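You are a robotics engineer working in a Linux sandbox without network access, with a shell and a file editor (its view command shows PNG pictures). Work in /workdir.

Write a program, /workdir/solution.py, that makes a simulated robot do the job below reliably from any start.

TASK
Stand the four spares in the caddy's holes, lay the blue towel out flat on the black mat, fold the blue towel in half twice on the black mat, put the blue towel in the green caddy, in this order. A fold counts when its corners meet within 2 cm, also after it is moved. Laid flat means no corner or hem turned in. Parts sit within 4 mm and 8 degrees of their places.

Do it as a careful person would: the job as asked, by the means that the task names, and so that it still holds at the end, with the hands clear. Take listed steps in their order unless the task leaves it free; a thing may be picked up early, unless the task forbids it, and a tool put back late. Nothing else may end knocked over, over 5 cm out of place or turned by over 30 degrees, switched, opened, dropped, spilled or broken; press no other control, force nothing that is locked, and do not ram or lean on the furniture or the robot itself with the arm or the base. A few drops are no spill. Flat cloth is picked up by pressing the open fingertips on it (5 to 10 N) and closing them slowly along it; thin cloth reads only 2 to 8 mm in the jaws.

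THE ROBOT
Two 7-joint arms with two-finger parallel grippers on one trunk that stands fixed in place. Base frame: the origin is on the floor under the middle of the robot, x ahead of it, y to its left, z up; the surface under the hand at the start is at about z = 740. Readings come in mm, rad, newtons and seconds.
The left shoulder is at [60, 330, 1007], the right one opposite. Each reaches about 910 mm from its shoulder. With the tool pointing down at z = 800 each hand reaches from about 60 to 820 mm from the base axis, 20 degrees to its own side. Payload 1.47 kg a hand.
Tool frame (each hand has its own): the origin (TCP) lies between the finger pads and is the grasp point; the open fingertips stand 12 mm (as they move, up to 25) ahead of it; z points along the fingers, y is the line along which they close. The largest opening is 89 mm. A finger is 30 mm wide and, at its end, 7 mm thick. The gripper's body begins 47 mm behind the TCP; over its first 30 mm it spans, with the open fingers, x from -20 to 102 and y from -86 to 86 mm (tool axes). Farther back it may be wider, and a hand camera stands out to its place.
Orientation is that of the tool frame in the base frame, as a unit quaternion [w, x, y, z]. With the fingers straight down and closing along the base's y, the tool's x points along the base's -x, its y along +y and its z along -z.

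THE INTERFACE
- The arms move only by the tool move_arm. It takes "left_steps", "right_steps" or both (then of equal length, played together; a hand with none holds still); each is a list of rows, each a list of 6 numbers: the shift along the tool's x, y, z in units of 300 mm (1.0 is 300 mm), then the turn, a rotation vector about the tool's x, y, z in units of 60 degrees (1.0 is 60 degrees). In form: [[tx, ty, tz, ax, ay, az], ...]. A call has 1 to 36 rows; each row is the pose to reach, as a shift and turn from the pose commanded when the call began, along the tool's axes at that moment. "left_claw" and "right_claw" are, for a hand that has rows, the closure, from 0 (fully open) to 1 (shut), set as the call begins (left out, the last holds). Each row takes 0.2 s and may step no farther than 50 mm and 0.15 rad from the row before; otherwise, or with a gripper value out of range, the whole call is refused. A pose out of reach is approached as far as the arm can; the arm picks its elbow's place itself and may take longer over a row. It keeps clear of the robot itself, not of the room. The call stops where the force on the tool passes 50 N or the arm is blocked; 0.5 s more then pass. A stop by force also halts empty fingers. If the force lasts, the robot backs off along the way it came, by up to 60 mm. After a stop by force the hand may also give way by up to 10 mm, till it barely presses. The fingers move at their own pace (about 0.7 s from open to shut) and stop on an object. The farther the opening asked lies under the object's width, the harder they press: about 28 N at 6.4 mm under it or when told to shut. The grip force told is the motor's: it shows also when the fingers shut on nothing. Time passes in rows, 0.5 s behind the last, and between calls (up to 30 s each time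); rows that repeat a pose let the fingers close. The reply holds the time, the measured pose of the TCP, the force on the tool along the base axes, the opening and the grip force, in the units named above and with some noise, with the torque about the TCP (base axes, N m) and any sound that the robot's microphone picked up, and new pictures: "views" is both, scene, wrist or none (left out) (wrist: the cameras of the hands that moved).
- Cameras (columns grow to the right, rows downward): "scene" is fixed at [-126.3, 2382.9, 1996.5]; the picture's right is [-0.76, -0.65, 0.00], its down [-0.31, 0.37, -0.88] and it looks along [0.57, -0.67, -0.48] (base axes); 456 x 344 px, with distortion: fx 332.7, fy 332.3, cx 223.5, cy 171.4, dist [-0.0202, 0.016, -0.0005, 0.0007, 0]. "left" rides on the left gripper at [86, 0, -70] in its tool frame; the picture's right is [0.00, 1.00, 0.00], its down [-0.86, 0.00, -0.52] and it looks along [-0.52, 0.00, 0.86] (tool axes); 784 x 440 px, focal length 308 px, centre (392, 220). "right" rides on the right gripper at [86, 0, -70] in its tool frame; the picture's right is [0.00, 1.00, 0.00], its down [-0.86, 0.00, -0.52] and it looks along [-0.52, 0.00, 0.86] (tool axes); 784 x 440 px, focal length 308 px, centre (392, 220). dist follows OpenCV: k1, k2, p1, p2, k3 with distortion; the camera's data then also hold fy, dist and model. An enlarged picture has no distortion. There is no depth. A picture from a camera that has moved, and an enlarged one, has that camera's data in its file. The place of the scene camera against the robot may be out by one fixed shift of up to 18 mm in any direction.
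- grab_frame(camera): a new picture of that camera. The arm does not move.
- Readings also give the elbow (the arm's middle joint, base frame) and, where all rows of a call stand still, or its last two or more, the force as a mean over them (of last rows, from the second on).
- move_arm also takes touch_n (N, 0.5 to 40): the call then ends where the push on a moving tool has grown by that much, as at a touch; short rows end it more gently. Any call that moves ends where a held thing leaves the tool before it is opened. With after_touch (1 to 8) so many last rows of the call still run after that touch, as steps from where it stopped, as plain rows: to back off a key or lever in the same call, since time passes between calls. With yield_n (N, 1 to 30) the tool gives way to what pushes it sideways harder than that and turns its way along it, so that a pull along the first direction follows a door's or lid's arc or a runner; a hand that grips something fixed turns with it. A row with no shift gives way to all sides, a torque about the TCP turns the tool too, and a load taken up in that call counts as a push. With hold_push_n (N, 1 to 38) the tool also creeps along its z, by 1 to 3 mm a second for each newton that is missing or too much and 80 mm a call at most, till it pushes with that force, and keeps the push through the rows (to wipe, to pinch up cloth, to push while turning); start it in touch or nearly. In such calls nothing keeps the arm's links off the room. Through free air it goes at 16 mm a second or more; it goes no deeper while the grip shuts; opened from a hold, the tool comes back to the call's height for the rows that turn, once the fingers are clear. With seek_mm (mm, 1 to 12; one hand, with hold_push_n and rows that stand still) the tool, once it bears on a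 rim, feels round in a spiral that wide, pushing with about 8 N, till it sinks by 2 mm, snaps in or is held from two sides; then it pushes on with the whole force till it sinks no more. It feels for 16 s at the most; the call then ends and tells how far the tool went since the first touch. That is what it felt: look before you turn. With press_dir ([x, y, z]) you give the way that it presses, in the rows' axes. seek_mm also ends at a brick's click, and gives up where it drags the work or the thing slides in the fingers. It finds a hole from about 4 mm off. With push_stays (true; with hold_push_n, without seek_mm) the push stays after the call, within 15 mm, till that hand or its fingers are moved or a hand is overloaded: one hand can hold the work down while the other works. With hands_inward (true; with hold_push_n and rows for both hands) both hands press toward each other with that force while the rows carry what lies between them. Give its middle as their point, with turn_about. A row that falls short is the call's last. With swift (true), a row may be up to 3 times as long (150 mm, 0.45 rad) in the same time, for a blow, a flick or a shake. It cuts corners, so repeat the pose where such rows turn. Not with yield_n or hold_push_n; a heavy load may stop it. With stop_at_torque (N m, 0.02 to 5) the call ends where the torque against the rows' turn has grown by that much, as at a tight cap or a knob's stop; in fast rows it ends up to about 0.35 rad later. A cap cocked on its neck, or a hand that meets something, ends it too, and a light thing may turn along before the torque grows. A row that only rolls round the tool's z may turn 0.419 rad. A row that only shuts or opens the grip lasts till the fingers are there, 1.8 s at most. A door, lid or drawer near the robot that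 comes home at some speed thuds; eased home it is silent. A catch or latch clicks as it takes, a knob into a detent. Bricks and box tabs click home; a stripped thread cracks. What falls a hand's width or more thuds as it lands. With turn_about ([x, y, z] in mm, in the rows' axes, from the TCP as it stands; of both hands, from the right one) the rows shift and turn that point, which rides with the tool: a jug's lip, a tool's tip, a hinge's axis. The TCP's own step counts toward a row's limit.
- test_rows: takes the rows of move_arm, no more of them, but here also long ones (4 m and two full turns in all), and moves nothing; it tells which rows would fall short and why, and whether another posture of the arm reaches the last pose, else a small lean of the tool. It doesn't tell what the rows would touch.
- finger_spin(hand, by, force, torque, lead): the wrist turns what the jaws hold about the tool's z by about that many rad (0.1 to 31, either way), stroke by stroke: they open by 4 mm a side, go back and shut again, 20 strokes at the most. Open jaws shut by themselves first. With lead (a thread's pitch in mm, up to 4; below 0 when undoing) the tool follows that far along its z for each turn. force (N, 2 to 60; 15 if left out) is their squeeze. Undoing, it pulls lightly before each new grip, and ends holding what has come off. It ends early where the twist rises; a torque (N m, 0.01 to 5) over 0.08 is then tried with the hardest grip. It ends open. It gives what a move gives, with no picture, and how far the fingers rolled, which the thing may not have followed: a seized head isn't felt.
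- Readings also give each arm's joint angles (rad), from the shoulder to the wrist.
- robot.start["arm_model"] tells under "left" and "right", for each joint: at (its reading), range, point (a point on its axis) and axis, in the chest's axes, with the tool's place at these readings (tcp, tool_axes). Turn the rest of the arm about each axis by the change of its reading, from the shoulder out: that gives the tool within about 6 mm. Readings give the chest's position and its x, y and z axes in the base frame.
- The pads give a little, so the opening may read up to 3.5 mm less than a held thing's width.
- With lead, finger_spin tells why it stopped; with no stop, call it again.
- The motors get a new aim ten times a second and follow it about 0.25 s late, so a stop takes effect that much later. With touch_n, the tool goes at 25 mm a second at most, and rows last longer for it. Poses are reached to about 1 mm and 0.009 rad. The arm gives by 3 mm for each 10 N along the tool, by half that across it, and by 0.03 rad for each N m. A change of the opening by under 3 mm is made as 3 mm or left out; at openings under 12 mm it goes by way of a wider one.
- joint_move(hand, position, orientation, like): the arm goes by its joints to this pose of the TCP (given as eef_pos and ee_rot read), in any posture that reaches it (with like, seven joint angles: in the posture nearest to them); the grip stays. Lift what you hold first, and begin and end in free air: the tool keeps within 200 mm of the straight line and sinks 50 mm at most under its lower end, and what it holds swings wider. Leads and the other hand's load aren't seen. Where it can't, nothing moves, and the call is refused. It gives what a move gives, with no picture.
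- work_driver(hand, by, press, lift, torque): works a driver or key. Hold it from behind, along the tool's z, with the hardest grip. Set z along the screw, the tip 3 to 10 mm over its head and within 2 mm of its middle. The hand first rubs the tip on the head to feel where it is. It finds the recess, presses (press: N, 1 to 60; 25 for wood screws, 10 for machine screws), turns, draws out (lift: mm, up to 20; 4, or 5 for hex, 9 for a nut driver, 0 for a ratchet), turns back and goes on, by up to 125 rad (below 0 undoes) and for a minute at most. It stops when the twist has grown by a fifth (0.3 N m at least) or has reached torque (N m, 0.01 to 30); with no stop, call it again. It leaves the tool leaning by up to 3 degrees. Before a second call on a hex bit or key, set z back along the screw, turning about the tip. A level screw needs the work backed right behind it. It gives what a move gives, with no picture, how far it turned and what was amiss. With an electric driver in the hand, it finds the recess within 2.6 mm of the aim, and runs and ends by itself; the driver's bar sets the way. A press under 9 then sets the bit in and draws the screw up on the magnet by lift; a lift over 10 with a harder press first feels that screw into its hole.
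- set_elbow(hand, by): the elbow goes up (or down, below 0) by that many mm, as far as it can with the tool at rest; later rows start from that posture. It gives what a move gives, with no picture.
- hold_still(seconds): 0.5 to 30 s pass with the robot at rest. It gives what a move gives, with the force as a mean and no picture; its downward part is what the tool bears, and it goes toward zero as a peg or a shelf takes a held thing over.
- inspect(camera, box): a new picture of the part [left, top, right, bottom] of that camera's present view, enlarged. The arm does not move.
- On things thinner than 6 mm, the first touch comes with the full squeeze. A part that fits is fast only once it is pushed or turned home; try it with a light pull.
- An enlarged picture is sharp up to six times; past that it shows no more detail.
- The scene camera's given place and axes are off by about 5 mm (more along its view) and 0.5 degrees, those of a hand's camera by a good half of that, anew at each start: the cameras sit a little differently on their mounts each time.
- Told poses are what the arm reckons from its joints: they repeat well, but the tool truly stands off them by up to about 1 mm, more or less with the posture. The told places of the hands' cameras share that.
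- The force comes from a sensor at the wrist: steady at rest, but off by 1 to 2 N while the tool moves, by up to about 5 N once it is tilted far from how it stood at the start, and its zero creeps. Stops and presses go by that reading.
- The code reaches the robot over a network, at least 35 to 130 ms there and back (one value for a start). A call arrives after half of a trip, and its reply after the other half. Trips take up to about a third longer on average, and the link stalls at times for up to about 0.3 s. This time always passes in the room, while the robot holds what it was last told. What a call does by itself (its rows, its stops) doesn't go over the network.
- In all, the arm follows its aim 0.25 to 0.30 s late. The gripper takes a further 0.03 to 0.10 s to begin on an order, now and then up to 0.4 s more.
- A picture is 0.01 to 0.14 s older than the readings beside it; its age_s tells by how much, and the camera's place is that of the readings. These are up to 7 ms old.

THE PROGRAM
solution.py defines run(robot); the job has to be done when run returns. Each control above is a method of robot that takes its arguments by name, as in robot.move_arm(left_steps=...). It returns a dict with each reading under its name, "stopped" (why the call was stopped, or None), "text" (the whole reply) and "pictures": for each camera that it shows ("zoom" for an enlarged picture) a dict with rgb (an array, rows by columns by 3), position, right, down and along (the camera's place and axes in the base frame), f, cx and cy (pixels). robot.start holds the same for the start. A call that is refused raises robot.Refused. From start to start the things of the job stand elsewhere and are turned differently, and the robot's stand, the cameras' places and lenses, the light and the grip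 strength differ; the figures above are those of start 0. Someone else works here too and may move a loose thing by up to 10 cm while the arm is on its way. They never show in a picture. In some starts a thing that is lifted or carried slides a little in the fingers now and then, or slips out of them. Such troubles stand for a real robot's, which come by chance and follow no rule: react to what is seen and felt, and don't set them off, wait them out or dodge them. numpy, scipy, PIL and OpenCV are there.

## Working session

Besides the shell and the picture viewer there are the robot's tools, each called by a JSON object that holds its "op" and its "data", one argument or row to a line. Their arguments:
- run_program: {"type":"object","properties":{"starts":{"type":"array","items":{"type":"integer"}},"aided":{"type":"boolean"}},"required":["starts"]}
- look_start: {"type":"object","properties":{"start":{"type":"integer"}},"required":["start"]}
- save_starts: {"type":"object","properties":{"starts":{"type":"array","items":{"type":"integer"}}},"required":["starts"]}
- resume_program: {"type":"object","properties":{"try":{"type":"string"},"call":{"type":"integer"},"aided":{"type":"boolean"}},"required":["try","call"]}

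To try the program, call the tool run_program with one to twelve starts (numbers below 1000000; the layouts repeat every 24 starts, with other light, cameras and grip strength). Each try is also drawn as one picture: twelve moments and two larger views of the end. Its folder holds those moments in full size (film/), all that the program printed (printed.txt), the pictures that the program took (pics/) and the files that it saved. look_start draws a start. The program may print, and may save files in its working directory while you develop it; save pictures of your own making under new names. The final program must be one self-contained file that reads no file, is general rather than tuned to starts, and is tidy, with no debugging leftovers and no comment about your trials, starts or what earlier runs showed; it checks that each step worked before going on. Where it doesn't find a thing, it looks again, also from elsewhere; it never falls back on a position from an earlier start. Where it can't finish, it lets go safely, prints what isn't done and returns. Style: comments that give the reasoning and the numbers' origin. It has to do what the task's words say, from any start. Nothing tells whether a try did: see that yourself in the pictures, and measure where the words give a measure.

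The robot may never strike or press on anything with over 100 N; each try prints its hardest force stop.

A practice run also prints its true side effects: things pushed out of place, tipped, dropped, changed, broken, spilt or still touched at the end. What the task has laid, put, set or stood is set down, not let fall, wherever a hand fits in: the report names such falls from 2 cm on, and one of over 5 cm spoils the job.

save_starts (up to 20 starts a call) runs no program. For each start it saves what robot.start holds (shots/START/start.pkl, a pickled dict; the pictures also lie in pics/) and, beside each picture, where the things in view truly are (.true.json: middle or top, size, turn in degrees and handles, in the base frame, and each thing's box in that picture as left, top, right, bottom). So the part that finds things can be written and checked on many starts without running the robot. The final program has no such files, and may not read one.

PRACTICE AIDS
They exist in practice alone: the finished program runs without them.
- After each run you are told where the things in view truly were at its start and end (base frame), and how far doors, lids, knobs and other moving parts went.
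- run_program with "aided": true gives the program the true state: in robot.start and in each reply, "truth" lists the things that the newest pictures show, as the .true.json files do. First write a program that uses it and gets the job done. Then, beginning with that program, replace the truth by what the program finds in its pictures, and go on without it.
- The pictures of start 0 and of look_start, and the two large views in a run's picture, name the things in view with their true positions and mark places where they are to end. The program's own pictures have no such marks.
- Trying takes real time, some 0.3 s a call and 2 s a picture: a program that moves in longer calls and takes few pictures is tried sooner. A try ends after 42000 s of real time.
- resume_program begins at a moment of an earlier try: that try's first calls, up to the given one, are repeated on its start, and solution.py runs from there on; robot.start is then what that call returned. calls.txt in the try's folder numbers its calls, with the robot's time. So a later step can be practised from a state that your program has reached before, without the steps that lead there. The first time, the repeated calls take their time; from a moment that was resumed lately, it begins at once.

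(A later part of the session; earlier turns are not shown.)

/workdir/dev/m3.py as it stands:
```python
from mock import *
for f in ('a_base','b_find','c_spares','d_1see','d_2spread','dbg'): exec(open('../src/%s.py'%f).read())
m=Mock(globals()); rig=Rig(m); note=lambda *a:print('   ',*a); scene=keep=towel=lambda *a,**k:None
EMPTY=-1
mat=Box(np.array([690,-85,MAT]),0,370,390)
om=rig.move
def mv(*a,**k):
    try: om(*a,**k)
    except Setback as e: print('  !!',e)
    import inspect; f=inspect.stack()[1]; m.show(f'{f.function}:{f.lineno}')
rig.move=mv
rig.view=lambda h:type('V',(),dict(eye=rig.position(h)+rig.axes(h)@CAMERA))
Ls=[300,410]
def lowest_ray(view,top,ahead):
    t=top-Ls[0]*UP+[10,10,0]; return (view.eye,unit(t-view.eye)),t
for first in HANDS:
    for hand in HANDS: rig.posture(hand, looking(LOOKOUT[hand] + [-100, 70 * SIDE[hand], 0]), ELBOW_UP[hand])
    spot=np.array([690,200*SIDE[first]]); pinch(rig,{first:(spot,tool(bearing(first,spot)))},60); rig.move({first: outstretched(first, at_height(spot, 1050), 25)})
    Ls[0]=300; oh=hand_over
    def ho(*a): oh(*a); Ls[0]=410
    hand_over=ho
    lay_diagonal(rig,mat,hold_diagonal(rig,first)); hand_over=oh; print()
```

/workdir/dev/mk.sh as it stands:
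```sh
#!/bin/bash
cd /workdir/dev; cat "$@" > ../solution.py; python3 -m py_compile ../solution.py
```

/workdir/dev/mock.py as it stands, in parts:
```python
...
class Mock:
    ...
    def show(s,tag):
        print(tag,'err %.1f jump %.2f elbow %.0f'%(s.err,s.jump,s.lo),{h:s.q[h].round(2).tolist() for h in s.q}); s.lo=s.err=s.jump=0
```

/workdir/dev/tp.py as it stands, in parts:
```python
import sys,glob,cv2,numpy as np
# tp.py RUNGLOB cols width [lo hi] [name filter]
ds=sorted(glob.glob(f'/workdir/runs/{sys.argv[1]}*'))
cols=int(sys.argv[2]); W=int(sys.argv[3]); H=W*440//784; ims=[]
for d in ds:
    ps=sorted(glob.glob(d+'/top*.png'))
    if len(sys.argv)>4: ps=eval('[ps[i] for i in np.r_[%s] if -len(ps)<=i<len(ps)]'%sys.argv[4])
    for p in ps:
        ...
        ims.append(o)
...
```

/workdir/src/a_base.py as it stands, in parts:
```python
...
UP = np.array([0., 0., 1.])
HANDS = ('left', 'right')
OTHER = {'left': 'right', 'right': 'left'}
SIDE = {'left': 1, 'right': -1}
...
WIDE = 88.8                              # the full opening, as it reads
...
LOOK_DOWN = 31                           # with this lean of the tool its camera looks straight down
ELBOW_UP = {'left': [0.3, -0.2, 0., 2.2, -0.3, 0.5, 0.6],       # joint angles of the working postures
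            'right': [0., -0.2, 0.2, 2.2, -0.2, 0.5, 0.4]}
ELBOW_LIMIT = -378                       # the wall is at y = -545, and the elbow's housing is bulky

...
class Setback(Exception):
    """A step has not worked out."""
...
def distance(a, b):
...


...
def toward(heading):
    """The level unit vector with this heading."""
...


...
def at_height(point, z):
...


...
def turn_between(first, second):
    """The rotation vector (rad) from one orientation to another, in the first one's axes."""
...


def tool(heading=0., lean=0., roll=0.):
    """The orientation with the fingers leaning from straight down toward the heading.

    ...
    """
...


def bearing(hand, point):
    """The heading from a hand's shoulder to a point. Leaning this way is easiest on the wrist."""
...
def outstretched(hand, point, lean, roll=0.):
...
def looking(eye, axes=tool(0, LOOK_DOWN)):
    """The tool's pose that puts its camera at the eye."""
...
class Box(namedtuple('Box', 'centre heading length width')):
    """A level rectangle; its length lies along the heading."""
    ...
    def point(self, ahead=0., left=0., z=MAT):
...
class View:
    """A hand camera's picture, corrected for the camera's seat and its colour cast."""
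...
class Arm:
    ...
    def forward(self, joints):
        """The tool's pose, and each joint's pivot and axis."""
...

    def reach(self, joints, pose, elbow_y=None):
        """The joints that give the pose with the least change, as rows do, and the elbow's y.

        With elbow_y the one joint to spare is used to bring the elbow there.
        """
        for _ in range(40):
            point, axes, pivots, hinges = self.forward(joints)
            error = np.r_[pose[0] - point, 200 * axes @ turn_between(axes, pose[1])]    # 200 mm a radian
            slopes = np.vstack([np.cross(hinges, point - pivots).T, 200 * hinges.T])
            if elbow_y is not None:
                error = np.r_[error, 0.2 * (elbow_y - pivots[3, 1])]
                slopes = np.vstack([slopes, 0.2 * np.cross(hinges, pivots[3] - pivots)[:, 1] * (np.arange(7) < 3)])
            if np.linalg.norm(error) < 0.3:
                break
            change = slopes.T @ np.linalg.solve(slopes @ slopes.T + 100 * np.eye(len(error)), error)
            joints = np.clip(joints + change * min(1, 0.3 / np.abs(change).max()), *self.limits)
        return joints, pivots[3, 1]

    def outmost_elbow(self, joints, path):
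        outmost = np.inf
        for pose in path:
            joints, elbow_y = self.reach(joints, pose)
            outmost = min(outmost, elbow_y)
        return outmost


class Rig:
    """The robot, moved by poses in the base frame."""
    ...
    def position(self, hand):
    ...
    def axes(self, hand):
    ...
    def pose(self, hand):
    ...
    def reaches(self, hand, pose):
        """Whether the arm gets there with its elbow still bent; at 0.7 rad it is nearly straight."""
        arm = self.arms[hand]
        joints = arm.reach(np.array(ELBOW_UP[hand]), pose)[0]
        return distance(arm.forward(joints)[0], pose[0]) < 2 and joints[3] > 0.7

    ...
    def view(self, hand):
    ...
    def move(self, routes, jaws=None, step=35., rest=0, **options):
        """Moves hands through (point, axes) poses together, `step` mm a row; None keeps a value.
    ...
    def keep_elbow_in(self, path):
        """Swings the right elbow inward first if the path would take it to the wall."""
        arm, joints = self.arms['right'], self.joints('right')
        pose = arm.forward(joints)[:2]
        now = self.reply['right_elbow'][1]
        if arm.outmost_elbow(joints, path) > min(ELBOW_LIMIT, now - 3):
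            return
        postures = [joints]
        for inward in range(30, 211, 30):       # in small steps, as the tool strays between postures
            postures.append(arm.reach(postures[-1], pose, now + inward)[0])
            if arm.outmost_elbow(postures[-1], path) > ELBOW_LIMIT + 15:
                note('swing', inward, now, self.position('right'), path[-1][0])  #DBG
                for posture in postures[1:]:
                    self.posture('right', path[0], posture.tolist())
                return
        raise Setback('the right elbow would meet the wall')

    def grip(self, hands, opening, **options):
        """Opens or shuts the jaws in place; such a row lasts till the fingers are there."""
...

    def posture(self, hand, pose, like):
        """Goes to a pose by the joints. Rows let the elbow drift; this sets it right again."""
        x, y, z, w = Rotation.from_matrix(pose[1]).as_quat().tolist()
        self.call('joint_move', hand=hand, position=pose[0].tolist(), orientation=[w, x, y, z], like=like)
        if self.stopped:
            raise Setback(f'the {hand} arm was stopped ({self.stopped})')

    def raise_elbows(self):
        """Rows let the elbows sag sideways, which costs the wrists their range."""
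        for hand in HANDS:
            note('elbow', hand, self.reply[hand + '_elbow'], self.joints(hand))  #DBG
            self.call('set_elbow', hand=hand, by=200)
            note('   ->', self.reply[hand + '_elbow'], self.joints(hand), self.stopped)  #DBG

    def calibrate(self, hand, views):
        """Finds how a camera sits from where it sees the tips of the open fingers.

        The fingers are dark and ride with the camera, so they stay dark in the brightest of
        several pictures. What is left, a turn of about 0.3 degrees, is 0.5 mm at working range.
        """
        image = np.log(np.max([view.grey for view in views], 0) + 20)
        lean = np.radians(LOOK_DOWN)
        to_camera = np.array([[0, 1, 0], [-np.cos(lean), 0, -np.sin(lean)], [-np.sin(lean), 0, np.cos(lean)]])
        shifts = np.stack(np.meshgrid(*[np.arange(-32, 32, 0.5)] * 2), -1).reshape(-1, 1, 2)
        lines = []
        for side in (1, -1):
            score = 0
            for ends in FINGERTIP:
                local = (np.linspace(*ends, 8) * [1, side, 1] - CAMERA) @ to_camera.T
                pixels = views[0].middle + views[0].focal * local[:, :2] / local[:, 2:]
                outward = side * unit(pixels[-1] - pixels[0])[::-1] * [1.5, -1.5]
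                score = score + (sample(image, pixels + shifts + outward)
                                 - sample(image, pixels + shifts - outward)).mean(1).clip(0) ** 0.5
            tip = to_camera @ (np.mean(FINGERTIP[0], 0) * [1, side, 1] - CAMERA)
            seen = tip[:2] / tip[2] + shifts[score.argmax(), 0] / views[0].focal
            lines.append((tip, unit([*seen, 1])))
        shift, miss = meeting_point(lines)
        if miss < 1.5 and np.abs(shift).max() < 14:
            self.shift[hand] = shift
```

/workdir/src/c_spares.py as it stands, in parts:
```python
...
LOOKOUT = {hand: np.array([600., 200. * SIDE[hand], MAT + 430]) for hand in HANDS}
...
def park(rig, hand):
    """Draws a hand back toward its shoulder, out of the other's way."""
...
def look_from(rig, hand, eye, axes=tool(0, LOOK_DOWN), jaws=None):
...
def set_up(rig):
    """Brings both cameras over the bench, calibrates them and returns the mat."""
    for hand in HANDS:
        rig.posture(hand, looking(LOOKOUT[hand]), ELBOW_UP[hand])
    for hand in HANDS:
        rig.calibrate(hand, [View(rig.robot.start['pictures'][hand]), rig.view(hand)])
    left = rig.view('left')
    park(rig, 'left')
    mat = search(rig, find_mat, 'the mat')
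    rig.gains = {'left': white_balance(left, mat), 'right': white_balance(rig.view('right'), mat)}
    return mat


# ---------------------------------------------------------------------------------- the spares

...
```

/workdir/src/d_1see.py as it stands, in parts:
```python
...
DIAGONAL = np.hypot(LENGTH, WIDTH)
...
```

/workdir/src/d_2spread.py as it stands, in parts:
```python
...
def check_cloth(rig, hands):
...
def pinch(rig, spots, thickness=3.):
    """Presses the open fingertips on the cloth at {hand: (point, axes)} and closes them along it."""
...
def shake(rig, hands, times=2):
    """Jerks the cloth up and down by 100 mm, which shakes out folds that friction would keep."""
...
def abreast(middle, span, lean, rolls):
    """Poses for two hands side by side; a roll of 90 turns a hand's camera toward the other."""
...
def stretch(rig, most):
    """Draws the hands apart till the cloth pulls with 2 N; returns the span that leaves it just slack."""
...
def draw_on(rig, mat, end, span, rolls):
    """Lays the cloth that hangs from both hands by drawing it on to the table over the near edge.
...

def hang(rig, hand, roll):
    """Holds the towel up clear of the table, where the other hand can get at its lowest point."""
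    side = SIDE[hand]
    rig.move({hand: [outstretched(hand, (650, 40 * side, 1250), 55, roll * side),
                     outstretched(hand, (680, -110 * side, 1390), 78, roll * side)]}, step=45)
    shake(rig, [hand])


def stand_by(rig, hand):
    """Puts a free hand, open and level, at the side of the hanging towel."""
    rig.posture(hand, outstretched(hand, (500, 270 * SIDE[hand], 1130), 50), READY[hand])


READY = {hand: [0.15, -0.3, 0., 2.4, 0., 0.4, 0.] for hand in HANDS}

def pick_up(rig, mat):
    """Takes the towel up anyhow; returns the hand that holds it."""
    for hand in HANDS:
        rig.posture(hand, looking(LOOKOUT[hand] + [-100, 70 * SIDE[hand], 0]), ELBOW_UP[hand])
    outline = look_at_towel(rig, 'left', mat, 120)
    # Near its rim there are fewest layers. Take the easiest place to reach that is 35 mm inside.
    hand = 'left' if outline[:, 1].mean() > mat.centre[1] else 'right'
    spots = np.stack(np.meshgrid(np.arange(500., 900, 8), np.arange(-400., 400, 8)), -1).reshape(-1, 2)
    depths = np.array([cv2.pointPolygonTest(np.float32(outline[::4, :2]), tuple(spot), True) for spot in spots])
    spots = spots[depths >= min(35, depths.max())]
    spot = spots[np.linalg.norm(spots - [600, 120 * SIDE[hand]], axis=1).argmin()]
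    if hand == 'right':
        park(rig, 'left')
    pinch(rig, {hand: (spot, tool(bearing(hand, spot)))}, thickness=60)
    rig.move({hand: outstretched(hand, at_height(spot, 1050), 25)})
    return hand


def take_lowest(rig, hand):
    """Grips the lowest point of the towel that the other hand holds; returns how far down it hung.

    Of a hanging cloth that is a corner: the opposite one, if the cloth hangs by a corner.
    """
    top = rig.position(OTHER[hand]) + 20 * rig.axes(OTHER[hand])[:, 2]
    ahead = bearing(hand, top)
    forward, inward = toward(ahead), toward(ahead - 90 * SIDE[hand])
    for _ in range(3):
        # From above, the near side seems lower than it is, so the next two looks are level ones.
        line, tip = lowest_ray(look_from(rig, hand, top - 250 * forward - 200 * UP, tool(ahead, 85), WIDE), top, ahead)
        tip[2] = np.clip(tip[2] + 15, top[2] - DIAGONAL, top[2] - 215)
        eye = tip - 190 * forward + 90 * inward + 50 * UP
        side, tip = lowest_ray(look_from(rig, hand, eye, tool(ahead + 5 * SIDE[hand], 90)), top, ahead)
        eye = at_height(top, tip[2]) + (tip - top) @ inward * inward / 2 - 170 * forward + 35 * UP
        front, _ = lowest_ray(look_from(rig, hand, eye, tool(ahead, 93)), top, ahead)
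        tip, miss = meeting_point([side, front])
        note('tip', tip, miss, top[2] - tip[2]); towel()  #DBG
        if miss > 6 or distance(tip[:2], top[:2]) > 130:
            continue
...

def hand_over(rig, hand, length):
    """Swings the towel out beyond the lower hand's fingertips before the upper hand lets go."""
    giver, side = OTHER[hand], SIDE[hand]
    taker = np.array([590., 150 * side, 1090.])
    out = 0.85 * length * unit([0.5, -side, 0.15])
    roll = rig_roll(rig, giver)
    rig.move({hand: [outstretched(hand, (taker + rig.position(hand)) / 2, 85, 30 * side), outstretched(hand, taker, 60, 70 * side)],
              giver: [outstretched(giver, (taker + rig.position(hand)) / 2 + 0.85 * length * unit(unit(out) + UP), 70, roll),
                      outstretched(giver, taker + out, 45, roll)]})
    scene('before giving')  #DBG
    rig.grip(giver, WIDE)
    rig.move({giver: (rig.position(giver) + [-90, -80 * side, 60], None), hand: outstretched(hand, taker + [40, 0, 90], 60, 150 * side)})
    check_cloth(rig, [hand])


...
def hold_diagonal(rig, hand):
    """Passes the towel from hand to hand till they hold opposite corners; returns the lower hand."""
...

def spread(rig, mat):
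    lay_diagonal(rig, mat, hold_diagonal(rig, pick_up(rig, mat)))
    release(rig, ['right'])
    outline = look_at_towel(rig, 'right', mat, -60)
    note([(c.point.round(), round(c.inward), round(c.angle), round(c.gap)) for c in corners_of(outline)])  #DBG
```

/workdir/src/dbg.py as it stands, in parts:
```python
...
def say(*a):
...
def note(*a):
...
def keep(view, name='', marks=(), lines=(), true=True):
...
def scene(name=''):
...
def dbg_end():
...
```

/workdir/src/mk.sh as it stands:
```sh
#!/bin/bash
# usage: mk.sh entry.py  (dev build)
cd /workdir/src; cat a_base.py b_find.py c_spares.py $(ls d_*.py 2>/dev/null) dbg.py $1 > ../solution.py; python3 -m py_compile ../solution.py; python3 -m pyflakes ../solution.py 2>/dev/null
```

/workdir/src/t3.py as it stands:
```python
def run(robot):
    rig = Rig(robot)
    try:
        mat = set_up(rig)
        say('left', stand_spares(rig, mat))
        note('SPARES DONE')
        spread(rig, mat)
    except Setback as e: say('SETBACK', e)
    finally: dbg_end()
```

```bash
cd /workdir/src && python3 - <<'EOF'
s=open('a_base.py').read()
s=s.replace(s[s.index("ELBOW_UP = "):s.index("ELBOW_LIMIT")],"")
s=s.replace("def reach(self, joints, pose, elbow_y=None):","def reach(self, joints, pose, elbow_y=None, locked=()):")
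s=s.replace("            if elbow_y is not None:\n","            slopes[:, list(locked)] = 0\n            if elbow_y is not None:\n")
s=s.replace("    def outmost_elbow(",'''    def neutral(self, pose):
        """The joints that give the pose with the elbow on top and the forearm least twisted."""
        joints = np.array([0., 0., 0., 2., 0., 0.5, 0.])
        for locked in ((2, 4), (2,)):
            joints = self.reach(joints, pose, locked=locked)[0]
        return joints

    def outmost_elbow(''')
s=s.replace("joints = arm.reach(np.array(ELBOW_UP[hand]), pose)[0]","joints = arm.neutral(pose)")
s=s.replace("self.posture('right', path[0], posture.tolist())","self.posture('right', path[0], posture)")
s=s.replace('''    def posture(self, hand, pose, like):
        """Goes to a pose by the joints. Rows let the elbow drift; this sets it right again."""
''','''    def posture(self, hand, pose, like=None):
        """Goes to a pose by the joints.

        Rows let the elbow drift, and may turn the forearm over where the wrist gets straight.
        """
        like = self.arms[hand].neutral(pose) if like is None else like
''').replace("orientation=[w, x, y, z], like=like)","orientation=[w, x, y, z], like=like.tolist())")
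s=s.replace(s[s.index("    def raise_elbows"):s.index("    def calibrate")],"")
open('a_base.py','w').write(s)
s=open('c_spares.py').read()
s=s.replace("looking(LOOKOUT[hand]), ELBOW_UP[hand])","looking(LOOKOUT[hand]))")
open('c_spares.py','w').write(s)
s=open('d_2spread.py').read()
a=s.index("def hang(rig"); b=s.index("def pick_up")
s=s[:a]+'''def stand_by(rig, hand):
    rig.posture(hand, outstretched(hand, (470, 280 * SIDE[hand], 1120), 35))


'''+s[b:]
s=s.replace("        rig.posture(hand, looking(LOOKOUT[hand] + [-100, 70 * SIDE[hand], 0]), ELBOW_UP[hand])","        stand_by(rig, hand)")
s=s.replace("        park(rig, 'left')","        stand_by(rig, 'left')")
s=s.replace("    for _ in range(3):\n        # From above","    overview = looking(top - 250 * forward - 200 * UP, tool(ahead, 85))\n    for _ in range(3):\n        # From above")
s=s.replace("        line, tip = lowest_ray(look_from(rig, hand, top - 250 * forward - 200 * UP, tool(ahead, 85), WIDE), top, ahead)\n","        rig.posture(hand, overview)\n        rig.grip(hand, WIDE)\n        _, tip = lowest_ray(rig.view(hand), top, ahead)\n")
a=s.index("def hand_over"); b=s.index("def spread")
s=s[:a]+'''def hold_diagonal(rig, upper):
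    """Passes the towel from hand to hand till they hold opposite corners, side by side."""
    # A corner gripped in the air leaves the jaws on the camera's side. So the hand rolls after the
    # cloth, which would else be bent back over a finger and keep the crease.
    roll = 0
    for _ in range(5):
        lower, side = OTHER[upper], SIDE[upper]
        rig.posture(upper, outstretched(upper, (680, -110 * side, 1390), 78, roll * side))
        shake(rig, [upper])
        scene('hang')  #DBG
        length = take_lowest(rig, lower)
        corner = rig.position(lower)
        rig.posture(upper, outstretched(upper, corner + 0.8 * length * np.array([0.05, 0.8 * side, 0.6]), 55, 0.7 * roll * side))
        rig.posture(lower, outstretched(lower, corner + [-60, 0, 30], 40, -80 * side))
        scene('side by side')  #DBG
        check_cloth(rig, [lower])
        if length > DIAGONAL - 45:
            return
        rig.grip(upper, WIDE)
        rig.move({upper: (rig.position(upper) - 70 * rig.axes(upper)[:, 2], None)})
        stand_by(rig, upper)
        upper, roll = lower, 150
    raise Setback('the towel does not hang out to its full length')


def lay_diagonal(rig, mat):
    """Lays the towel, held by opposite corners, so that the other two stick out toward the robot."""
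    rolls = {hand: 90 for hand in HANDS}
    poses = abreast((600, 0, 1060), DIAGONAL - 90, 20, rolls)
    for hand in sorted(HANDS, key=lambda hand: -rig.position(hand)[2]):
        rig.posture(hand, poses[hand])
    shake(rig, HANDS)
    span = stretch(rig, DIAGONAL + 10)
    scene('diagonal')  #DBG
    draw_on(rig, mat, (mat.point(-mat.length / 2)[0] + 245, 0), span, rolls)


'''+s[b:]
s=s.replace("    lay_diagonal(rig, mat, hold_diagonal(rig, pick_up(rig, mat)))","    hold_diagonal(rig, pick_up(rig, mat))\n    lay_diagonal(rig, mat)")
open('d_2spread.py','w').write(s)
s=open('../dev/m3.py').read()
a=s.index("for first in HANDS")
s=s[:a]+'''op=rig.posture
def po(h,pose,like=None):
    q=m.q[h].copy(); op(h,pose,like); import inspect; f=inspect.stack()[1]
    P=[m.arm[h].forward(q+(m.q[h]-q)*k)[0] for k in np.linspace(0,1,9)]; o=rig.position(OTHER[h])
    m.err=distance(P[-1],pose[0])+200*np.linalg.norm(turn_between(rig.axes(h),pose[1]))
    m.show(f'P {h} {f.function}:{f.lineno} gap {min(distance(p,o) for p in P):.0f}-{max(distance(p,o) for p in P):.0f}')
rig.posture=po
ot=take_lowest
def take_lowest(*a):
    r=ot(*a); Ls[0]=410; return r
for first in HANDS:
    for hand in HANDS: stand_by(rig,hand)
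    spot=np.array([690,200*SIDE[first]]); pinch(rig,{first:(spot,tool(bearing(first,spot)))},60); rig.move({first: outstretched(first, at_height(spot, 1050), 25)})
    Ls[0]=250
    hold_diagonal(rig,first); lay_diagonal(rig,mat); print()
'''
open('../dev/m3.py','w').write(s)
EOF
./mk.sh t3.py; cd ../dev; python3 m3.py | head -36 | cut -c1-190
```

```text
P left stand_by:103 gap 418-595 err 0.0 jump 0.00 elbow 0 {'left': [0.12, -0.67, 0.0, 2.44, 0.0, 0.77, -0.0], 'right': [-1.53, -0.51, 1.35, 1.96, 0.51, 1.34, 2.8]}
P right stand_by:103 gap 560-595 err 0.0 jump 0.00 elbow 0 {'left': [0.12, -0.67, 0.0, 2.44, 0.0, 0.77, -0.0], 'right': [0.12, -0.67, 0.0, 2.44, 0.0, 0.77, 0.0]}
pinch:33 err 0.1 jump 0.21 elbow 0 {'left': [0.17, 0.73, 0.05, 1.39, -0.04, 1.02, 0.02], 'right': [0.12, -0.67, 0.0, 2.44, 0.0, 0.77, 0.0]}
pinch:35 err 0.0 jump 0.01 elbow 0 {'left': [0.17, 0.82, 0.04, 1.42, -0.04, 0.91, 0.02], 'right': [0.12, -0.67, 0.0, 2.44, 0.0, 0.77, 0.0]}
rise:371 err 0.0 jump 0.04 elbow 0 {'left': [0.17, 0.76, 0.05, 1.4, -0.04, 0.98, 0.02], 'right': [0.12, -0.67, 0.0, 2.44, 0.0, 0.77, 0.0]}
    pinch [0.0]
<module>:28 err 0.0 jump 0.09 elbow 0 {'left': [0.15, 0.24, 0.06, 1.66, -0.02, 0.81, 0.01], 'right': [0.12, -0.67, 0.0, 2.44, 0.0, 0.77, 0.0]}
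P left hold_diagonal:166 gap 382-533 err 0.0 jump 0.00 elbow 0 {'left': [0.62, 0.44, 0.0, 1.02, 0.0, 0.33, 0.0], 'right': [0.12, -0.67, 0.0, 2.44, 0.0, 0.77, 0.0]}
P right take_lowest:135 gap 338-382 err 0.1 jump 0.41 elbow 0 {'left': [0.62, 0.44, -0.0, 1.02, 0.0, 0.33, -0.0], 'right': [0.32, -0.18, 0.0, 2.83, 0.0, -0.99, 0.0]}
look_from:17 err 0.0 jump 0.18 elbow -331 {'left': [0.62, 0.44, -0.0, 1.02, 0.0, 0.33, -0.0], 'right': [0.49, 0.15, 0.24, 2.42, 0.57, -1.09, -0.33]}
look_from:17 err 0.0 jump 0.19 elbow -296 {'left': [0.62, 0.44, -0.0, 1.02, 0.0, 0.33, -0.0], 'right': [0.25, 0.24, 0.09, 2.48, 0.02, -1.2, -0.03]}
    tip [ 705.9 -111.3 1135.8] 1.0805156823142816e-13 250.0
take_lowest:150 err 0.0 jump 0.09 elbow -292 {'left': [0.62, 0.44, -0.0, 1.02, 0.0, 0.33, -0.0], 'right': [0.26, 0.41, 0.09, 2.05, 0.03, -1.01, -0.05]}
    taken 0.0
P left hold_diagonal:171 gap 193-246 err 0.0 jump 0.00 elbow -283 {'left': [0.41, 0.23, 0.0, 1.38, 0.0, 0.57, -0.0], 'right': [0.26, 0.41, 0.09, 2.05, 0.03, -1.01, -0.05]}
P right hold_diagonal:172 gap 174-200 err 0.0 jump 0.00 elbow 0 {'left': [0.41, 0.23, 0.0, 1.38, 0.0, 0.57, -0.0], 'right': [0.36, -0.0, 0.0, 1.75, 0.0, 0.69, -1.4]}
hold_diagonal:178 err 0.0 jump 0.06 elbow 0 {'left': [0.41, 0.05, 0.0, 1.5, -0.0, 0.64, 0.0], 'right': [0.36, -0.0, 0.0, 1.75, 0.0, 0.69, -1.4]}
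P left stand_by:103 gap 225-432 err 0.0 jump 0.00 elbow 0 {'left': [0.12, -0.67, 0.0, 2.44, 0.0, 0.77, -0.0], 'right': [0.36, -0.0, 0.0, 1.75, 0.0, 0.69, -1.4]}
P right hold_diagonal:166 gap 381-432 err 0.0 jump 0.00 elbow 0 {'left': [0.12, -0.67, 0.0, 2.44, 0.0, 0.77, -0.0], 'right': [0.62, 0.44, 0.0, 1.02, 0.0, 0.33, -2.62]}
P left take_lowest:135 gap 338-382 err 0.1 jump 0.41 elbow -242 {'left': [0.32, -0.18, 0.0, 2.83, 0.0, -0.99, 0.0], 'right': [0.62, 0.44, 0.0, 1.02, -0.0, 0.33, -2.62]}
look_from:17 err 0.0 jump 0.18 elbow 0 {'left': [0.49, 0.64, 0.14, 2.41, 0.37, -1.51, -0.11], 'right': [0.62, 0.44, 0.0, 1.02, -0.0, 0.33, -2.62]}
look_from:17 err 0.0 jump 0.13 elbow 0 {'left': [0.31, 0.77, -0.02, 2.33, -0.02, -1.59, 0.01], 'right': [0.62, 0.44, 0.0, 1.02, -0.0, 0.33, -2.62]}
    tip [705.9 131.3 975.8] 3.4569656673698905e-13 410.00000000000045
take_lowest:150 err 0.0 jump 0.11 elbow 0 {'left': [0.3, 0.79, -0.02, 2.01, -0.03, -1.35, 0.03], 'right': [0.62, 0.44, 0.0, 1.02, -0.0, 0.33, -2.62]}
    taken 0.0
P right hold_diagonal:171 gap 322-406 err 0.1 jump 0.00 elbow 0 {'left': [0.3, 0.79, -0.02, 2.01, -0.03, -1.35, 0.03], 'right': [0.3, 0.13, 0.0, 1.74, 0.0, 0.3, -1.83]}
P left hold_diagonal:172 gap 305-328 err 0.0 jump 0.00 elbow 0 {'left': [0.33, 0.07, 0.0, 2.13, 0.0, 0.24, -1.4], 'right': [0.3, 0.13, 0.0, 1.74, 0.0, 0.3, -1.83]}
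P right lay_diagonal:189 gap 292-320 err 0.0 jump 0.00 elbow 0 {'left': [0.33, 0.07, 0.0, 2.13, 0.0, 0.24, -1.4], 'right': [0.32, 0.03, 0.0, 1.85, -0.14, 0.93, -1.18]}
P left lay_diagonal:189 gap 309-340 err 0.0 jump 0.00 elbow 0 {'left': [0.32, 0.03, 0.0, 1.85, -0.14, 0.93, -1.18], 'right': [0.32, 0.03, 0.0, 1.85, -0.14, 0.93, -1.18]}
stretch:63 err 0.3 jump 0.27 elbow -320 {'left': [0.27, -0.02, -0.04, 1.91, -0.1, 0.91, -1.3], 'right': [0.27, -0.02, -0.04, 1.91, -0.1, 0.91, -1.3]}
    span 440.09966336207344 [0.0, 0.0]
draw_on:76 err 0.0 jump 0.11 elbow -342 {'left': [0.31, -0.04, -0.01, 2.52, -0.0, 0.66, -1.27], 'right': [0.31, -0.04, -0.01, 2.52, -0.0, 0.66, -1.27]}
draw_on:78 err 0.0 jump 0.08 elbow -314 {'left': [0.22, 0.84, -0.05, 1.44, -0.01, 0.6, -1.38], 'right': [0.22, 0.84, -0.05, 1.44, -0.01, 0.6, -1.38]}

P left stand_by:103 gap 430-662 err 0.0 jump 0.00 elbow 0 {'left': [0.12, -0.67, 0.0, 2.44, 0.0, 0.77, -0.0], 'right': [0.22, 0.84, -0.05, 1.44, -0.01, 0.6, -1.38]}
P right stand_by:103 gap 552-662 err 0.0 jump 0.00 elbow 0 {'left': [0.12, -0.67, 0.0, 2.44, 0.0, 0.77, -0.0], 'right': [0.12, -0.67, 0.0, 2.44, 0.0, 0.77, 0.0]}Exception ignored on flushing sys.stdout:
BrokenPipeError: [Errno 32] Broken pipe
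```

```bash
cd /workdir/src && python3 - <<'EOF'
s=open('d_2spread.py').read()
s=s.replace("abreast((600, 0, 1060), DIAGONAL - 90, 20, rolls)","abreast((600, 0, 1120), DIAGONAL - 90, 25, rolls)")
s=s.replace("    shake(rig, HANDS)\n    span = stretch(rig, DIAGONAL + 10)\n","    span = stretch(rig, DIAGONAL + 10)\n    rig.move(abreast((600, 0, 1120), span - 15, 25, rolls))\n    shake(rig, HANDS)\n")
open('d_2spread.py','w').write(s)
s=open('c_spares.py').read()
s=s.replace("    return mat\n\n\n# ---------------------------------------------------------------------------------- the spares","    note('SETUP', repr(dict(mat=[mat.centre.round(1).tolist(), *np.round(mat[1:], 1).tolist()], shift={h: v.round(2).tolist() for h, v in rig.shift.items()}, gains={h: v.round(3).tolist() for h, v in rig.gains.items()})))  #DBG\n    return mat\n\n\n# ---------------------------------------------------------------------------------- the spares")
open('c_spares.py','w').write(s)
s=open('dbg.py').read()
s+='''
def resumed(robot, setup=None):
    rig = Rig(robot); DBG['rig'] = rig
    if setup:
        rig.shift = {h: np.array(v) for h, v in setup['shift'].items()}; rig.gains = {h: np.array(v) for h, v in setup['gains'].items()}
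        return rig, Box(np.array(setup['mat'][0]), *setup['mat'][1:])
    rig.reply = robot.hold_still(seconds=0.5); rig.grip(HANDS, WIDE); DBG['calls'] += 3
    robot.start['pictures'] = {h: robot.grab_frame(camera=h)['pictures'][h] for h in HANDS}
    return rig, set_up(rig)
'''
open('dbg.py','w').write(s)
EOF
cat > t4.py <<'EOF'
def run(robot):
    rig, mat = resumed(robot)
    try: spread(rig, mat)
    except Setback as e: say('SETBACK', e)
    finally: dbg_end()
EOF
./mk.sh t4.py
```

```text
(no output)
```

{"op": "resume_program", "data": {
  "try": "046_start0",
  "call": 83,
  "aided": true
}}

```text
start 0: the program ran to its end; ended at 152 s after 27 calls; force stops 0; side effects: shop towel is still touched; picture: runs/047_start0/film.png
truly, at the start (base frame, mm): grease pot middle [671.0, -43.0, 770.0], turned -97.0 degrees; oil phial middle [623.0, -106.0, 785.0], turned -69.0 degrees; plug carton middle [727.0, -104.0, 780.0], turned -80.0 degrees; tube spanner middle [583.0, -192.0, 778.0], turned -89.0 degrees; blue towel middle [727.0, 218.0, 759.0], its own corners [[699.0, 221.0, 741.0], [672.0, 152.0, 765.0], [665.0, 182.0, 772.0], [830.0, 277.0, 741.0]], 23% lying open; black mat top [690.0, -85.0, 743.0], turned -90.0 degrees; green caddy top [648.0, -405.0, 744.0], turned -90.0 degrees; green caddy middle [675.0, -405.0, 757.0], turned -90.0 degrees
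truly, at the end (base frame, mm): grease pot middle [795.0, -341.0, 771.0], turned -118.0 degrees; oil phial middle [795.0, -391.0, 786.0], turned -79.0 degrees; plug carton middle [794.0, -433.0, 781.0], turned -90.0 degrees; tube spanner middle [795.0, -475.0, 779.0], turned -120.0 degrees; blue towel middle [720.0, -133.0, 1329.0], its own corners [[682.0, -129.0, 1289.0], [692.0, -128.0, 1341.0], [686.0, -117.0, 1366.0], [711.0, -146.0, 1226.0]], 9% lying open; black mat top [690.0, -85.0, 743.0], turned -90.0 degrees; green caddy top [648.0, -405.0, 744.0], turned -90.0 degrees
152 SETBACK the right arm was stopped (stopped (right hand): the arm was blocked; the commanded pose is now the measured one)
152 real 194.0
```

```bash
cd /workdir/runs/047_start0; cat notes.txt; tail -8 calls.txt; cd ../../dev; python3 tp.py 047 2 600
```

```text
126 #13 SETUP {'mat': [[689.0, -87.0, 743.0], 0.0, 366.0, 386.0], 'shift': {'left': [-0.59, -1.82, 2.33], 'right': [-1.53, -0.0, -6.84]}, 'gains': {'left': [0.9610000252723694, 1.0, 1.0429999828338623], 'right': [0.9649999737739563, 1.0049999952316284, 1.0329999923706055]}}
131 #17 TOWEL  [[699, 221, 741], [672, 152, 765], [665, 182, 772], [830, 277, 741]] 798
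142 #22 pinch [3.6]
152 #27 ELBOW -425.1 [ 515.8 -197.4 1173.6]
103 138.2 s move_arm
104 140.6 s move_arm
105 141.7 s move_arm
106 143.9 s move_arm
107 146.2 s joint_move
108 149.9 s move_arm
109 149.9 s inspect
110 152.5 s joint_move
2
```

View /workdir/runs/047_start0/film.png

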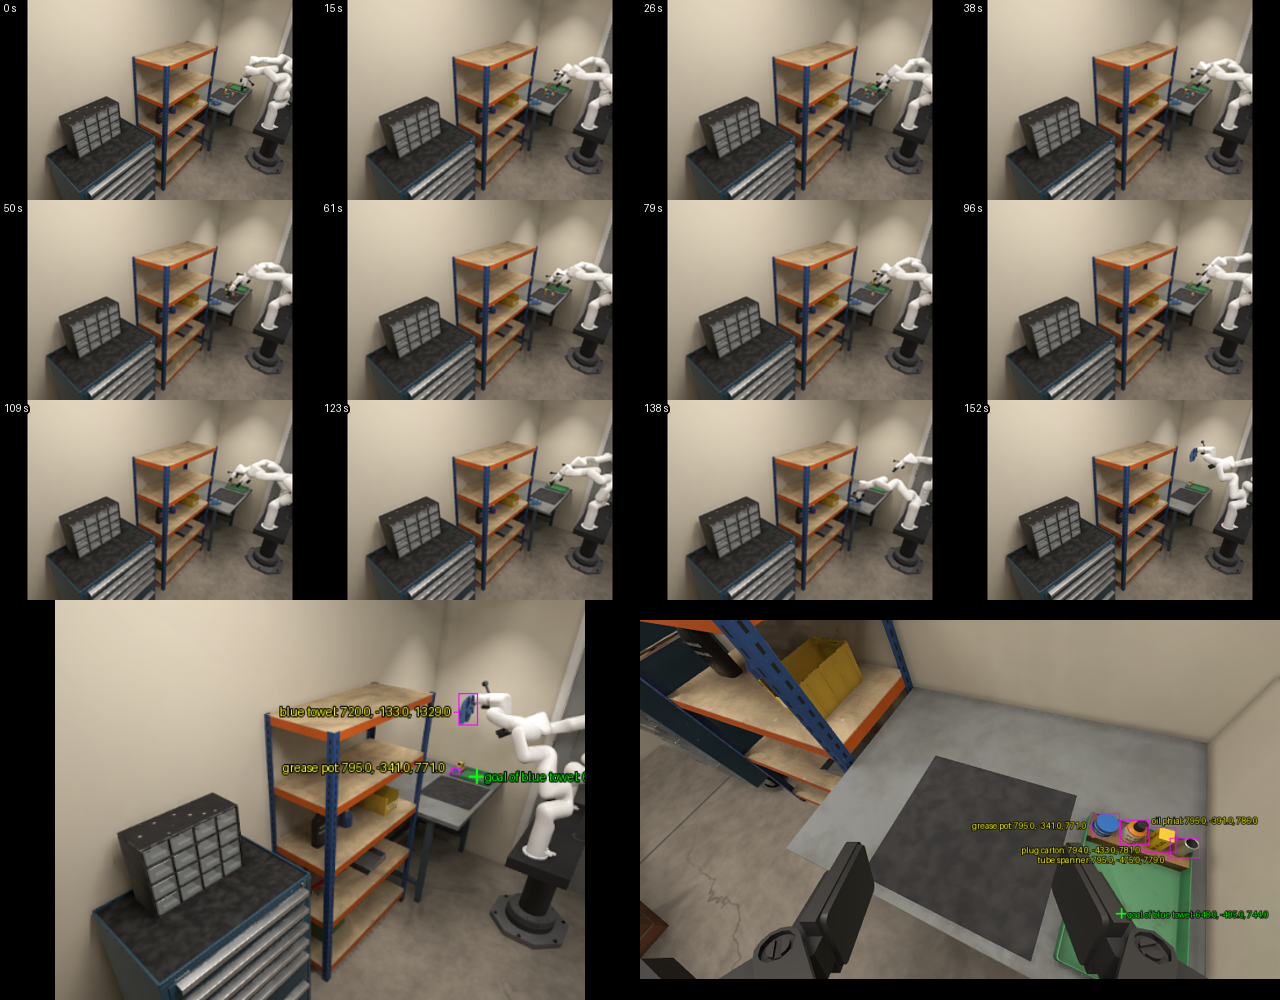

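```bash
cd /workdir/src && python3 - <<'EOF'
s=open('a_base.py').read()
s=s.replace("like=like.tolist())\n","like=like.tolist())\n        if np.abs(like - self.joints(hand)).max() > 0.12: note('POSTURE', hand, pose[0], like.round(2).tolist(), self.joints(hand).round(2).tolist(), self.reply[hand + '_elbow'])  #DBG\n")
open('a_base.py','w').write(s)
EOF
cat > t5.py <<'EOF'
S0={'mat': [[689.0, -87.0, 743.0], 0.0, 366.0, 386.0], 'shift': {'left': [-0.59, -1.82, 2.33], 'right': [-1.53, -0.0, -6.84]}, 'gains': {'left': [0.961, 1.0, 1.043], 'right': [0.965, 1.005, 1.033]}}
def run(robot):
    rig, mat = resumed(robot, S0)
    print(robot.start['text'])
    r = robot.inspect(camera='scene', box=[340, 60, 456, 200]); keep(View(r['pictures']['zoom']), 'z')
    keep(rig.view('left'))
    rig.reply = robot.hold_still(seconds=0.5)
    rig.move({'right': outstretched('right', (480,-230,1100), 60)}); print(rig.joints('right').round(2), rig.reply['right_elbow'])
    keep(rig.view('right'))
    dbg_end()
EOF
./mk.sh t5.py
```

```text
(no output)
```

{"op": "resume_program", "data": {
  "try": "047_start0",
  "call": 110,
  "aided": true
}}

```text
start 0: the program ran to its end; ended at 155 s after 5 calls; force stops 0; side effects: shop towel is still touched; picture: runs/048_start0/film.png
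truly, at the start (base frame, mm): grease pot middle [671.0, -43.0, 770.0], turned -97.0 degrees; oil phial middle [623.0, -106.0, 785.0], turned -69.0 degrees; plug carton middle [727.0, -104.0, 780.0], turned -80.0 degrees; tube spanner middle [583.0, -192.0, 778.0], turned -89.0 degrees; blue towel middle [727.0, 218.0, 759.0], its own corners [[699.0, 221.0, 741.0], [672.0, 152.0, 765.0], [665.0, 182.0, 772.0], [830.0, 277.0, 741.0]], 23% lying open; black mat top [690.0, -85.0, 743.0], turned -90.0 degrees; green caddy top [648.0, -405.0, 744.0], turned -90.0 degrees; green caddy middle [675.0, -405.0, 757.0], turned -90.0 degrees
truly, at the end (base frame, mm): grease pot middle [795.0, -341.0, 771.0], turned -118.0 degrees; oil phial middle [795.0, -391.0, 786.0], turned -79.0 degrees; plug carton middle [794.0, -433.0, 781.0], turned -90.0 degrees; tube spanner middle [795.0, -475.0, 779.0], turned -120.0 degrees; blue towel middle [720.0, -133.0, 1329.0], its own corners [[682.0, -128.0, 1289.0], [692.0, -127.0, 1341.0], [686.0, -117.0, 1367.0], [711.0, -147.0, 1226.0]], 9% lying open; black mat top [690.0, -85.0, 743.0], turned -90.0 degrees; green caddy top [648.0, -405.0, 744.0], turned -90.0 degrees
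clock: 152.5
left_eef_pos: [679.9, -111.1, 1389.4]
left_ee_rot: [0.191, 0.741, -0.235, 0.599]
left_ft_force: [0.3, -0.3, -0.3]
left_ft_torque: [-0.03, -0.02, -0.02]
left_opening: 3.6
left_grip_force: 27.5
left_joint angles: [0.604, 0.442, 0.023, 1.012, -0.028, 0.328, 0.019]
left_elbow: [201.0, 231.0, 1250.1]
right_eef_pos: [515.7, -197.0, 1173.8]
right_ee_rot: [-0.162, 0.844, 0.152, 0.489]
right_ft_force: [0.9, -0.7, -0.4]
right_ft_torque: [0.21, 0.02, 0.16]
right_opening: 88.4
right_grip_force: 0.0
right_joint angles: [0.634, -0.648, -0.333, 2.539, 0.136, 0.159, -0.229]
right_elbow: [-40.0, -425.1, 1270.9]
the right forearm leant on something, up to 41 N
chest position: [0.1, -0.1, 1007.1]
chest axes: [[1.0, 0.0, 0.0], [0.0, 1.0, 0.0], [0.0, 0.0, 1.0]]
stops so far: 1
stopped (right hand): the arm was blocked; the commanded pose is now the measured one
[ 0.2 -0.7  0.   2.8  0.   0.  -0. ] [-92.1, -365.0, 1261.0]
155 real 119.4
```

```bash
cd /workdir/dev; python3 tp.py 048 2 700
```

```text
4
```

View /tmp/a.png

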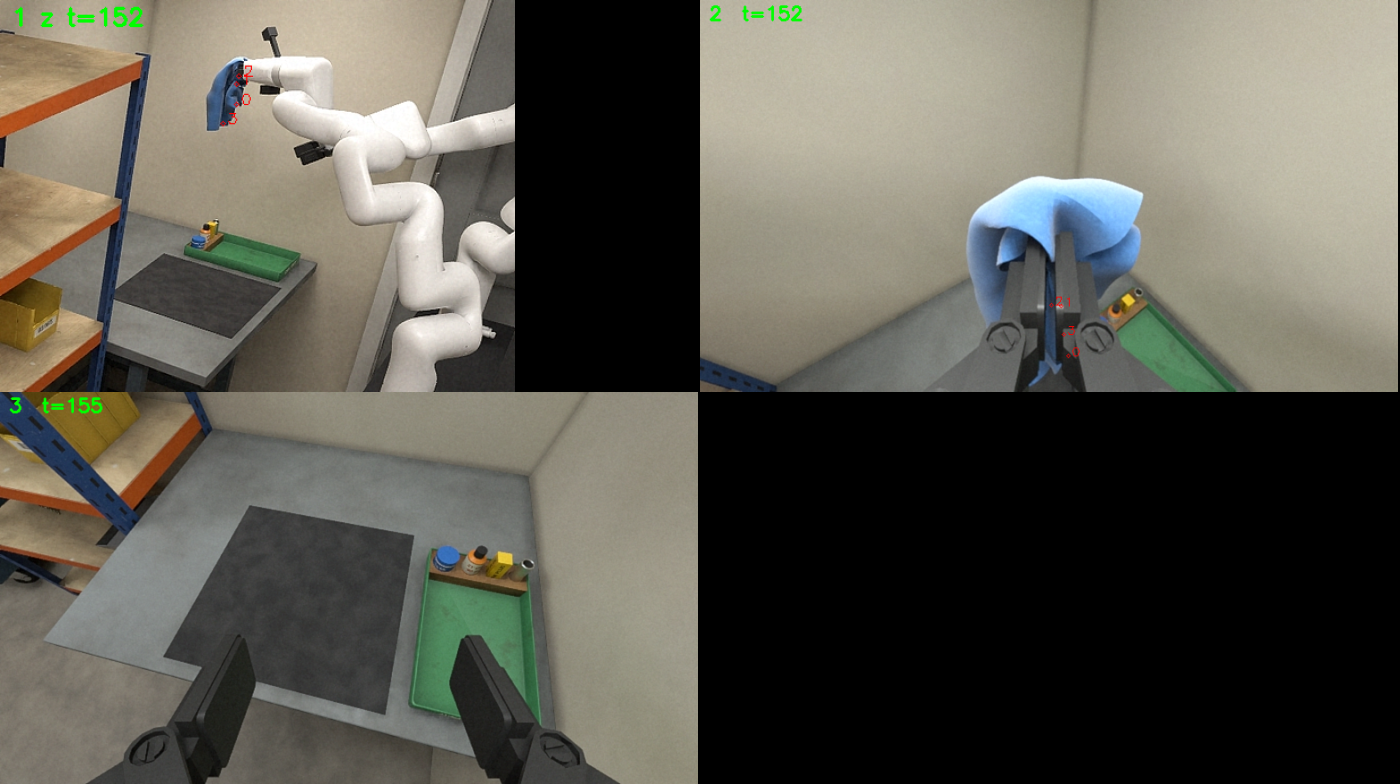

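```bash
cd /workdir/src && cat > t5.py <<'EOF'
def run(robot):
    rig = Rig(robot); DBG['rig']=rig
    def po(h, pose, tag):
        like = rig.arms[h].neutral(pose); t=rig.reply['clock']
        try: rig.posture(h, pose)
        except Setback as e: print(e)
        print(tag, h, like.round(2).tolist(), (rig.joints(h)-like).round(2).tolist(), round(rig.reply['clock']-t,1))
    for h in HANDS: po(h, looking(LOOKOUT[h]), 'lookout')
    for h in HANDS: po(h, outstretched(h, (470, 280 * SIDE[h], 1120), 35), 'standby')
    top=np.array([695,120,1385.]); a=bearing('left',top); f=toward(a)
    for crossed in (0,1):
        if crossed: po('right', outstretched('right',(680,110,1390),78), 'hang')
        po('left', looking(top-250*f-200*UP, tool(a,85)), 'overview')
        po('left', outstretched('left', (470, 280, 1120), 35), 'standby')
        po('left', looking(top-190*f-340*UP, tool(a,85)), 'low')
        po('left', outstretched('left', (690,120,970),97), 'grasp')
        po('left', outstretched('left', (630,140,1000),40,80), 'pitched')
        po('left', outstretched('left', (470, 280, 1120), 35), 'standby')
    po('right', outstretched('right',(680,110,1200),45,-90), 'hang low')
    po('left', looking(top-190*f-340*UP, tool(a,85)), 'low')
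EOF
./mk.sh t5.py
```

```text
(no output)
```

{"op": "run_program", "data": {
  "starts": [0],
  "aided": true
}}

```text
start 0: the program ran to its end; ended at 50 s after 19 calls; force stops 0; side effects: none; picture: runs/049_start0/film.png
truly, at the start (base frame, mm): grease pot middle [671.0, -43.0, 770.0], turned -97.0 degrees; oil phial middle [623.0, -106.0, 785.0], turned -69.0 degrees; plug carton middle [727.0, -104.0, 780.0], turned -80.0 degrees; tube spanner middle [583.0, -192.0, 778.0], turned -89.0 degrees; blue towel middle [727.0, 218.0, 759.0], its own corners [[699.0, 221.0, 741.0], [672.0, 152.0, 765.0], [665.0, 182.0, 772.0], [830.0, 277.0, 741.0]], 23% lying open; black mat top [690.0, -85.0, 743.0], turned -90.0 degrees; green caddy top [648.0, -405.0, 744.0], turned -90.0 degrees; green caddy middle [675.0, -405.0, 757.0], turned -90.0 degrees
truly, at the end (base frame, mm): grease pot middle [671.0, -43.0, 770.0], turned -97.0 degrees; oil phial middle [623.0, -106.0, 785.0], turned -69.0 degrees; plug carton middle [727.0, -104.0, 780.0], turned -80.0 degrees; tube spanner middle [583.0, -192.0, 778.0], turned -89.0 degrees; blue towel middle [727.0, 218.0, 759.0], its own corners [[699.0, 221.0, 741.0], [672.0, 152.0, 765.0], [665.0, 182.0, 772.0], [830.0, 277.0, 741.0]], 23% lying open; black mat top [690.0, -85.0, 743.0], turned -90.0 degrees; green caddy top [648.0, -405.0, 744.0], turned -90.0 degrees
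lookout left [0.3, -0.23, 0.0, 2.19, -0.24, 0.67, 0.45] [-0.03, -0.0, 0.02, 0.0, 0.01, -0.0, -0.01] 4.2
lookout right [0.3, -0.23, 0.0, 2.19, -0.24, 0.67, 0.45] [-0.02, -0.0, 0.02, -0.0, 0.0, 0.0, -0.0] 3.4
standby left [0.12, -0.67, 0.0, 2.44, 0.0, 0.77, -0.0] [-0.0, 0.0, 0.0, 0.0, 0.0, -0.0, 0.0] 2.0
standby right [0.12, -0.67, 0.0, 2.44, 0.0, 0.77, 0.0] [0.0, 0.0, 0.0, -0.0, -0.0, -0.0, 0.01] 2.1
overview left [0.32, -0.18, 0.0, 2.83, 0.0, -0.99, 0.0] [-1.57, -0.61, 1.2, -0.06, -0.47, -0.18, 0.95] 3.7
standby left [0.12, -0.67, 0.0, 2.44, 0.0, 0.77, -0.0] [-0.0, 0.0, 0.0, -0.0, 0.01, 0.0, -0.01] 2.9
low left [0.32, 0.51, 0.0, 2.57, 0.0, -1.42, 0.0] [-1.04, 0.56, 1.2, 0.0, -0.02, 0.01, -0.96] 3.2
grasp left [0.32, 0.82, 0.0, 2.01, 0.0, -1.39, 0.0] [-0.73, 0.34, 0.98, 0.03, -0.22, 0.08, -0.81] 1.4
joint_move was refused: it found no way there; nothing moved
pitched left [0.32, 0.06, 0.0, 2.2, 0.0, 0.19, -1.4] [-0.73, 1.1, 0.98, -0.16, -0.22, -1.5, 0.59] 0.0
standby left [0.12, -0.67, 0.0, 2.44, 0.0, 0.77, -0.0] [-0.0, -0.0, 0.0, -0.0, 0.0, 0.0, 0.0] 3.3
hang right [0.62, 0.44, 0.0, 1.02, 0.0, 0.33, 0.0] [-0.03, -0.0, 0.04, 0.0, -0.03, -0.0, 0.01] 3.1
overview left [0.32, -0.18, 0.0, 2.83, 0.0, -0.99, 0.0] [-1.57, -0.61, 1.21, -0.06, -0.46, -0.18, 0.95] 2.9
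standby left [0.12, -0.67, 0.0, 2.44, 0.0, 0.77, -0.0] [-0.01, -0.0, 0.01, 0.0, 0.0, -0.01, -0.0] 3.0
low left [0.32, 0.51, 0.0, 2.57, 0.0, -1.42, 0.0] [-1.04, 0.56, 1.2, 0.0, -0.01, 0.01, -0.96] 3.2
grasp left [0.32, 0.82, 0.0, 2.01, 0.0, -1.39, 0.0] [-0.74, 0.34, 0.98, 0.03, -0.23, 0.08, -0.8] 1.4
pitched left [0.32, 0.06, 0.0, 2.2, 0.0, 0.19, -1.4] [-0.05, -0.0, 0.05, -0.0, -0.0, 0.01, 0.0] 2.5
standby left [0.12, -0.67, 0.0, 2.44, 0.0, 0.77, -0.0] [-0.01, -0.0, 0.0, 0.0, 0.0, -0.0, -0.0] 2.3
hang low right [0.62, 0.52, 0.0, 1.03, 0.0, 0.81, -1.57] [-0.05, -0.0, 0.08, 0.01, -0.05, -0.01, 0.02] 2.6
low left [0.32, 0.51, 0.0, 2.57, 0.0, -1.42, 0.0] [-1.04, 0.56, 1.2, 0.0, -0.02, 0.01, -0.97] 3.2
```

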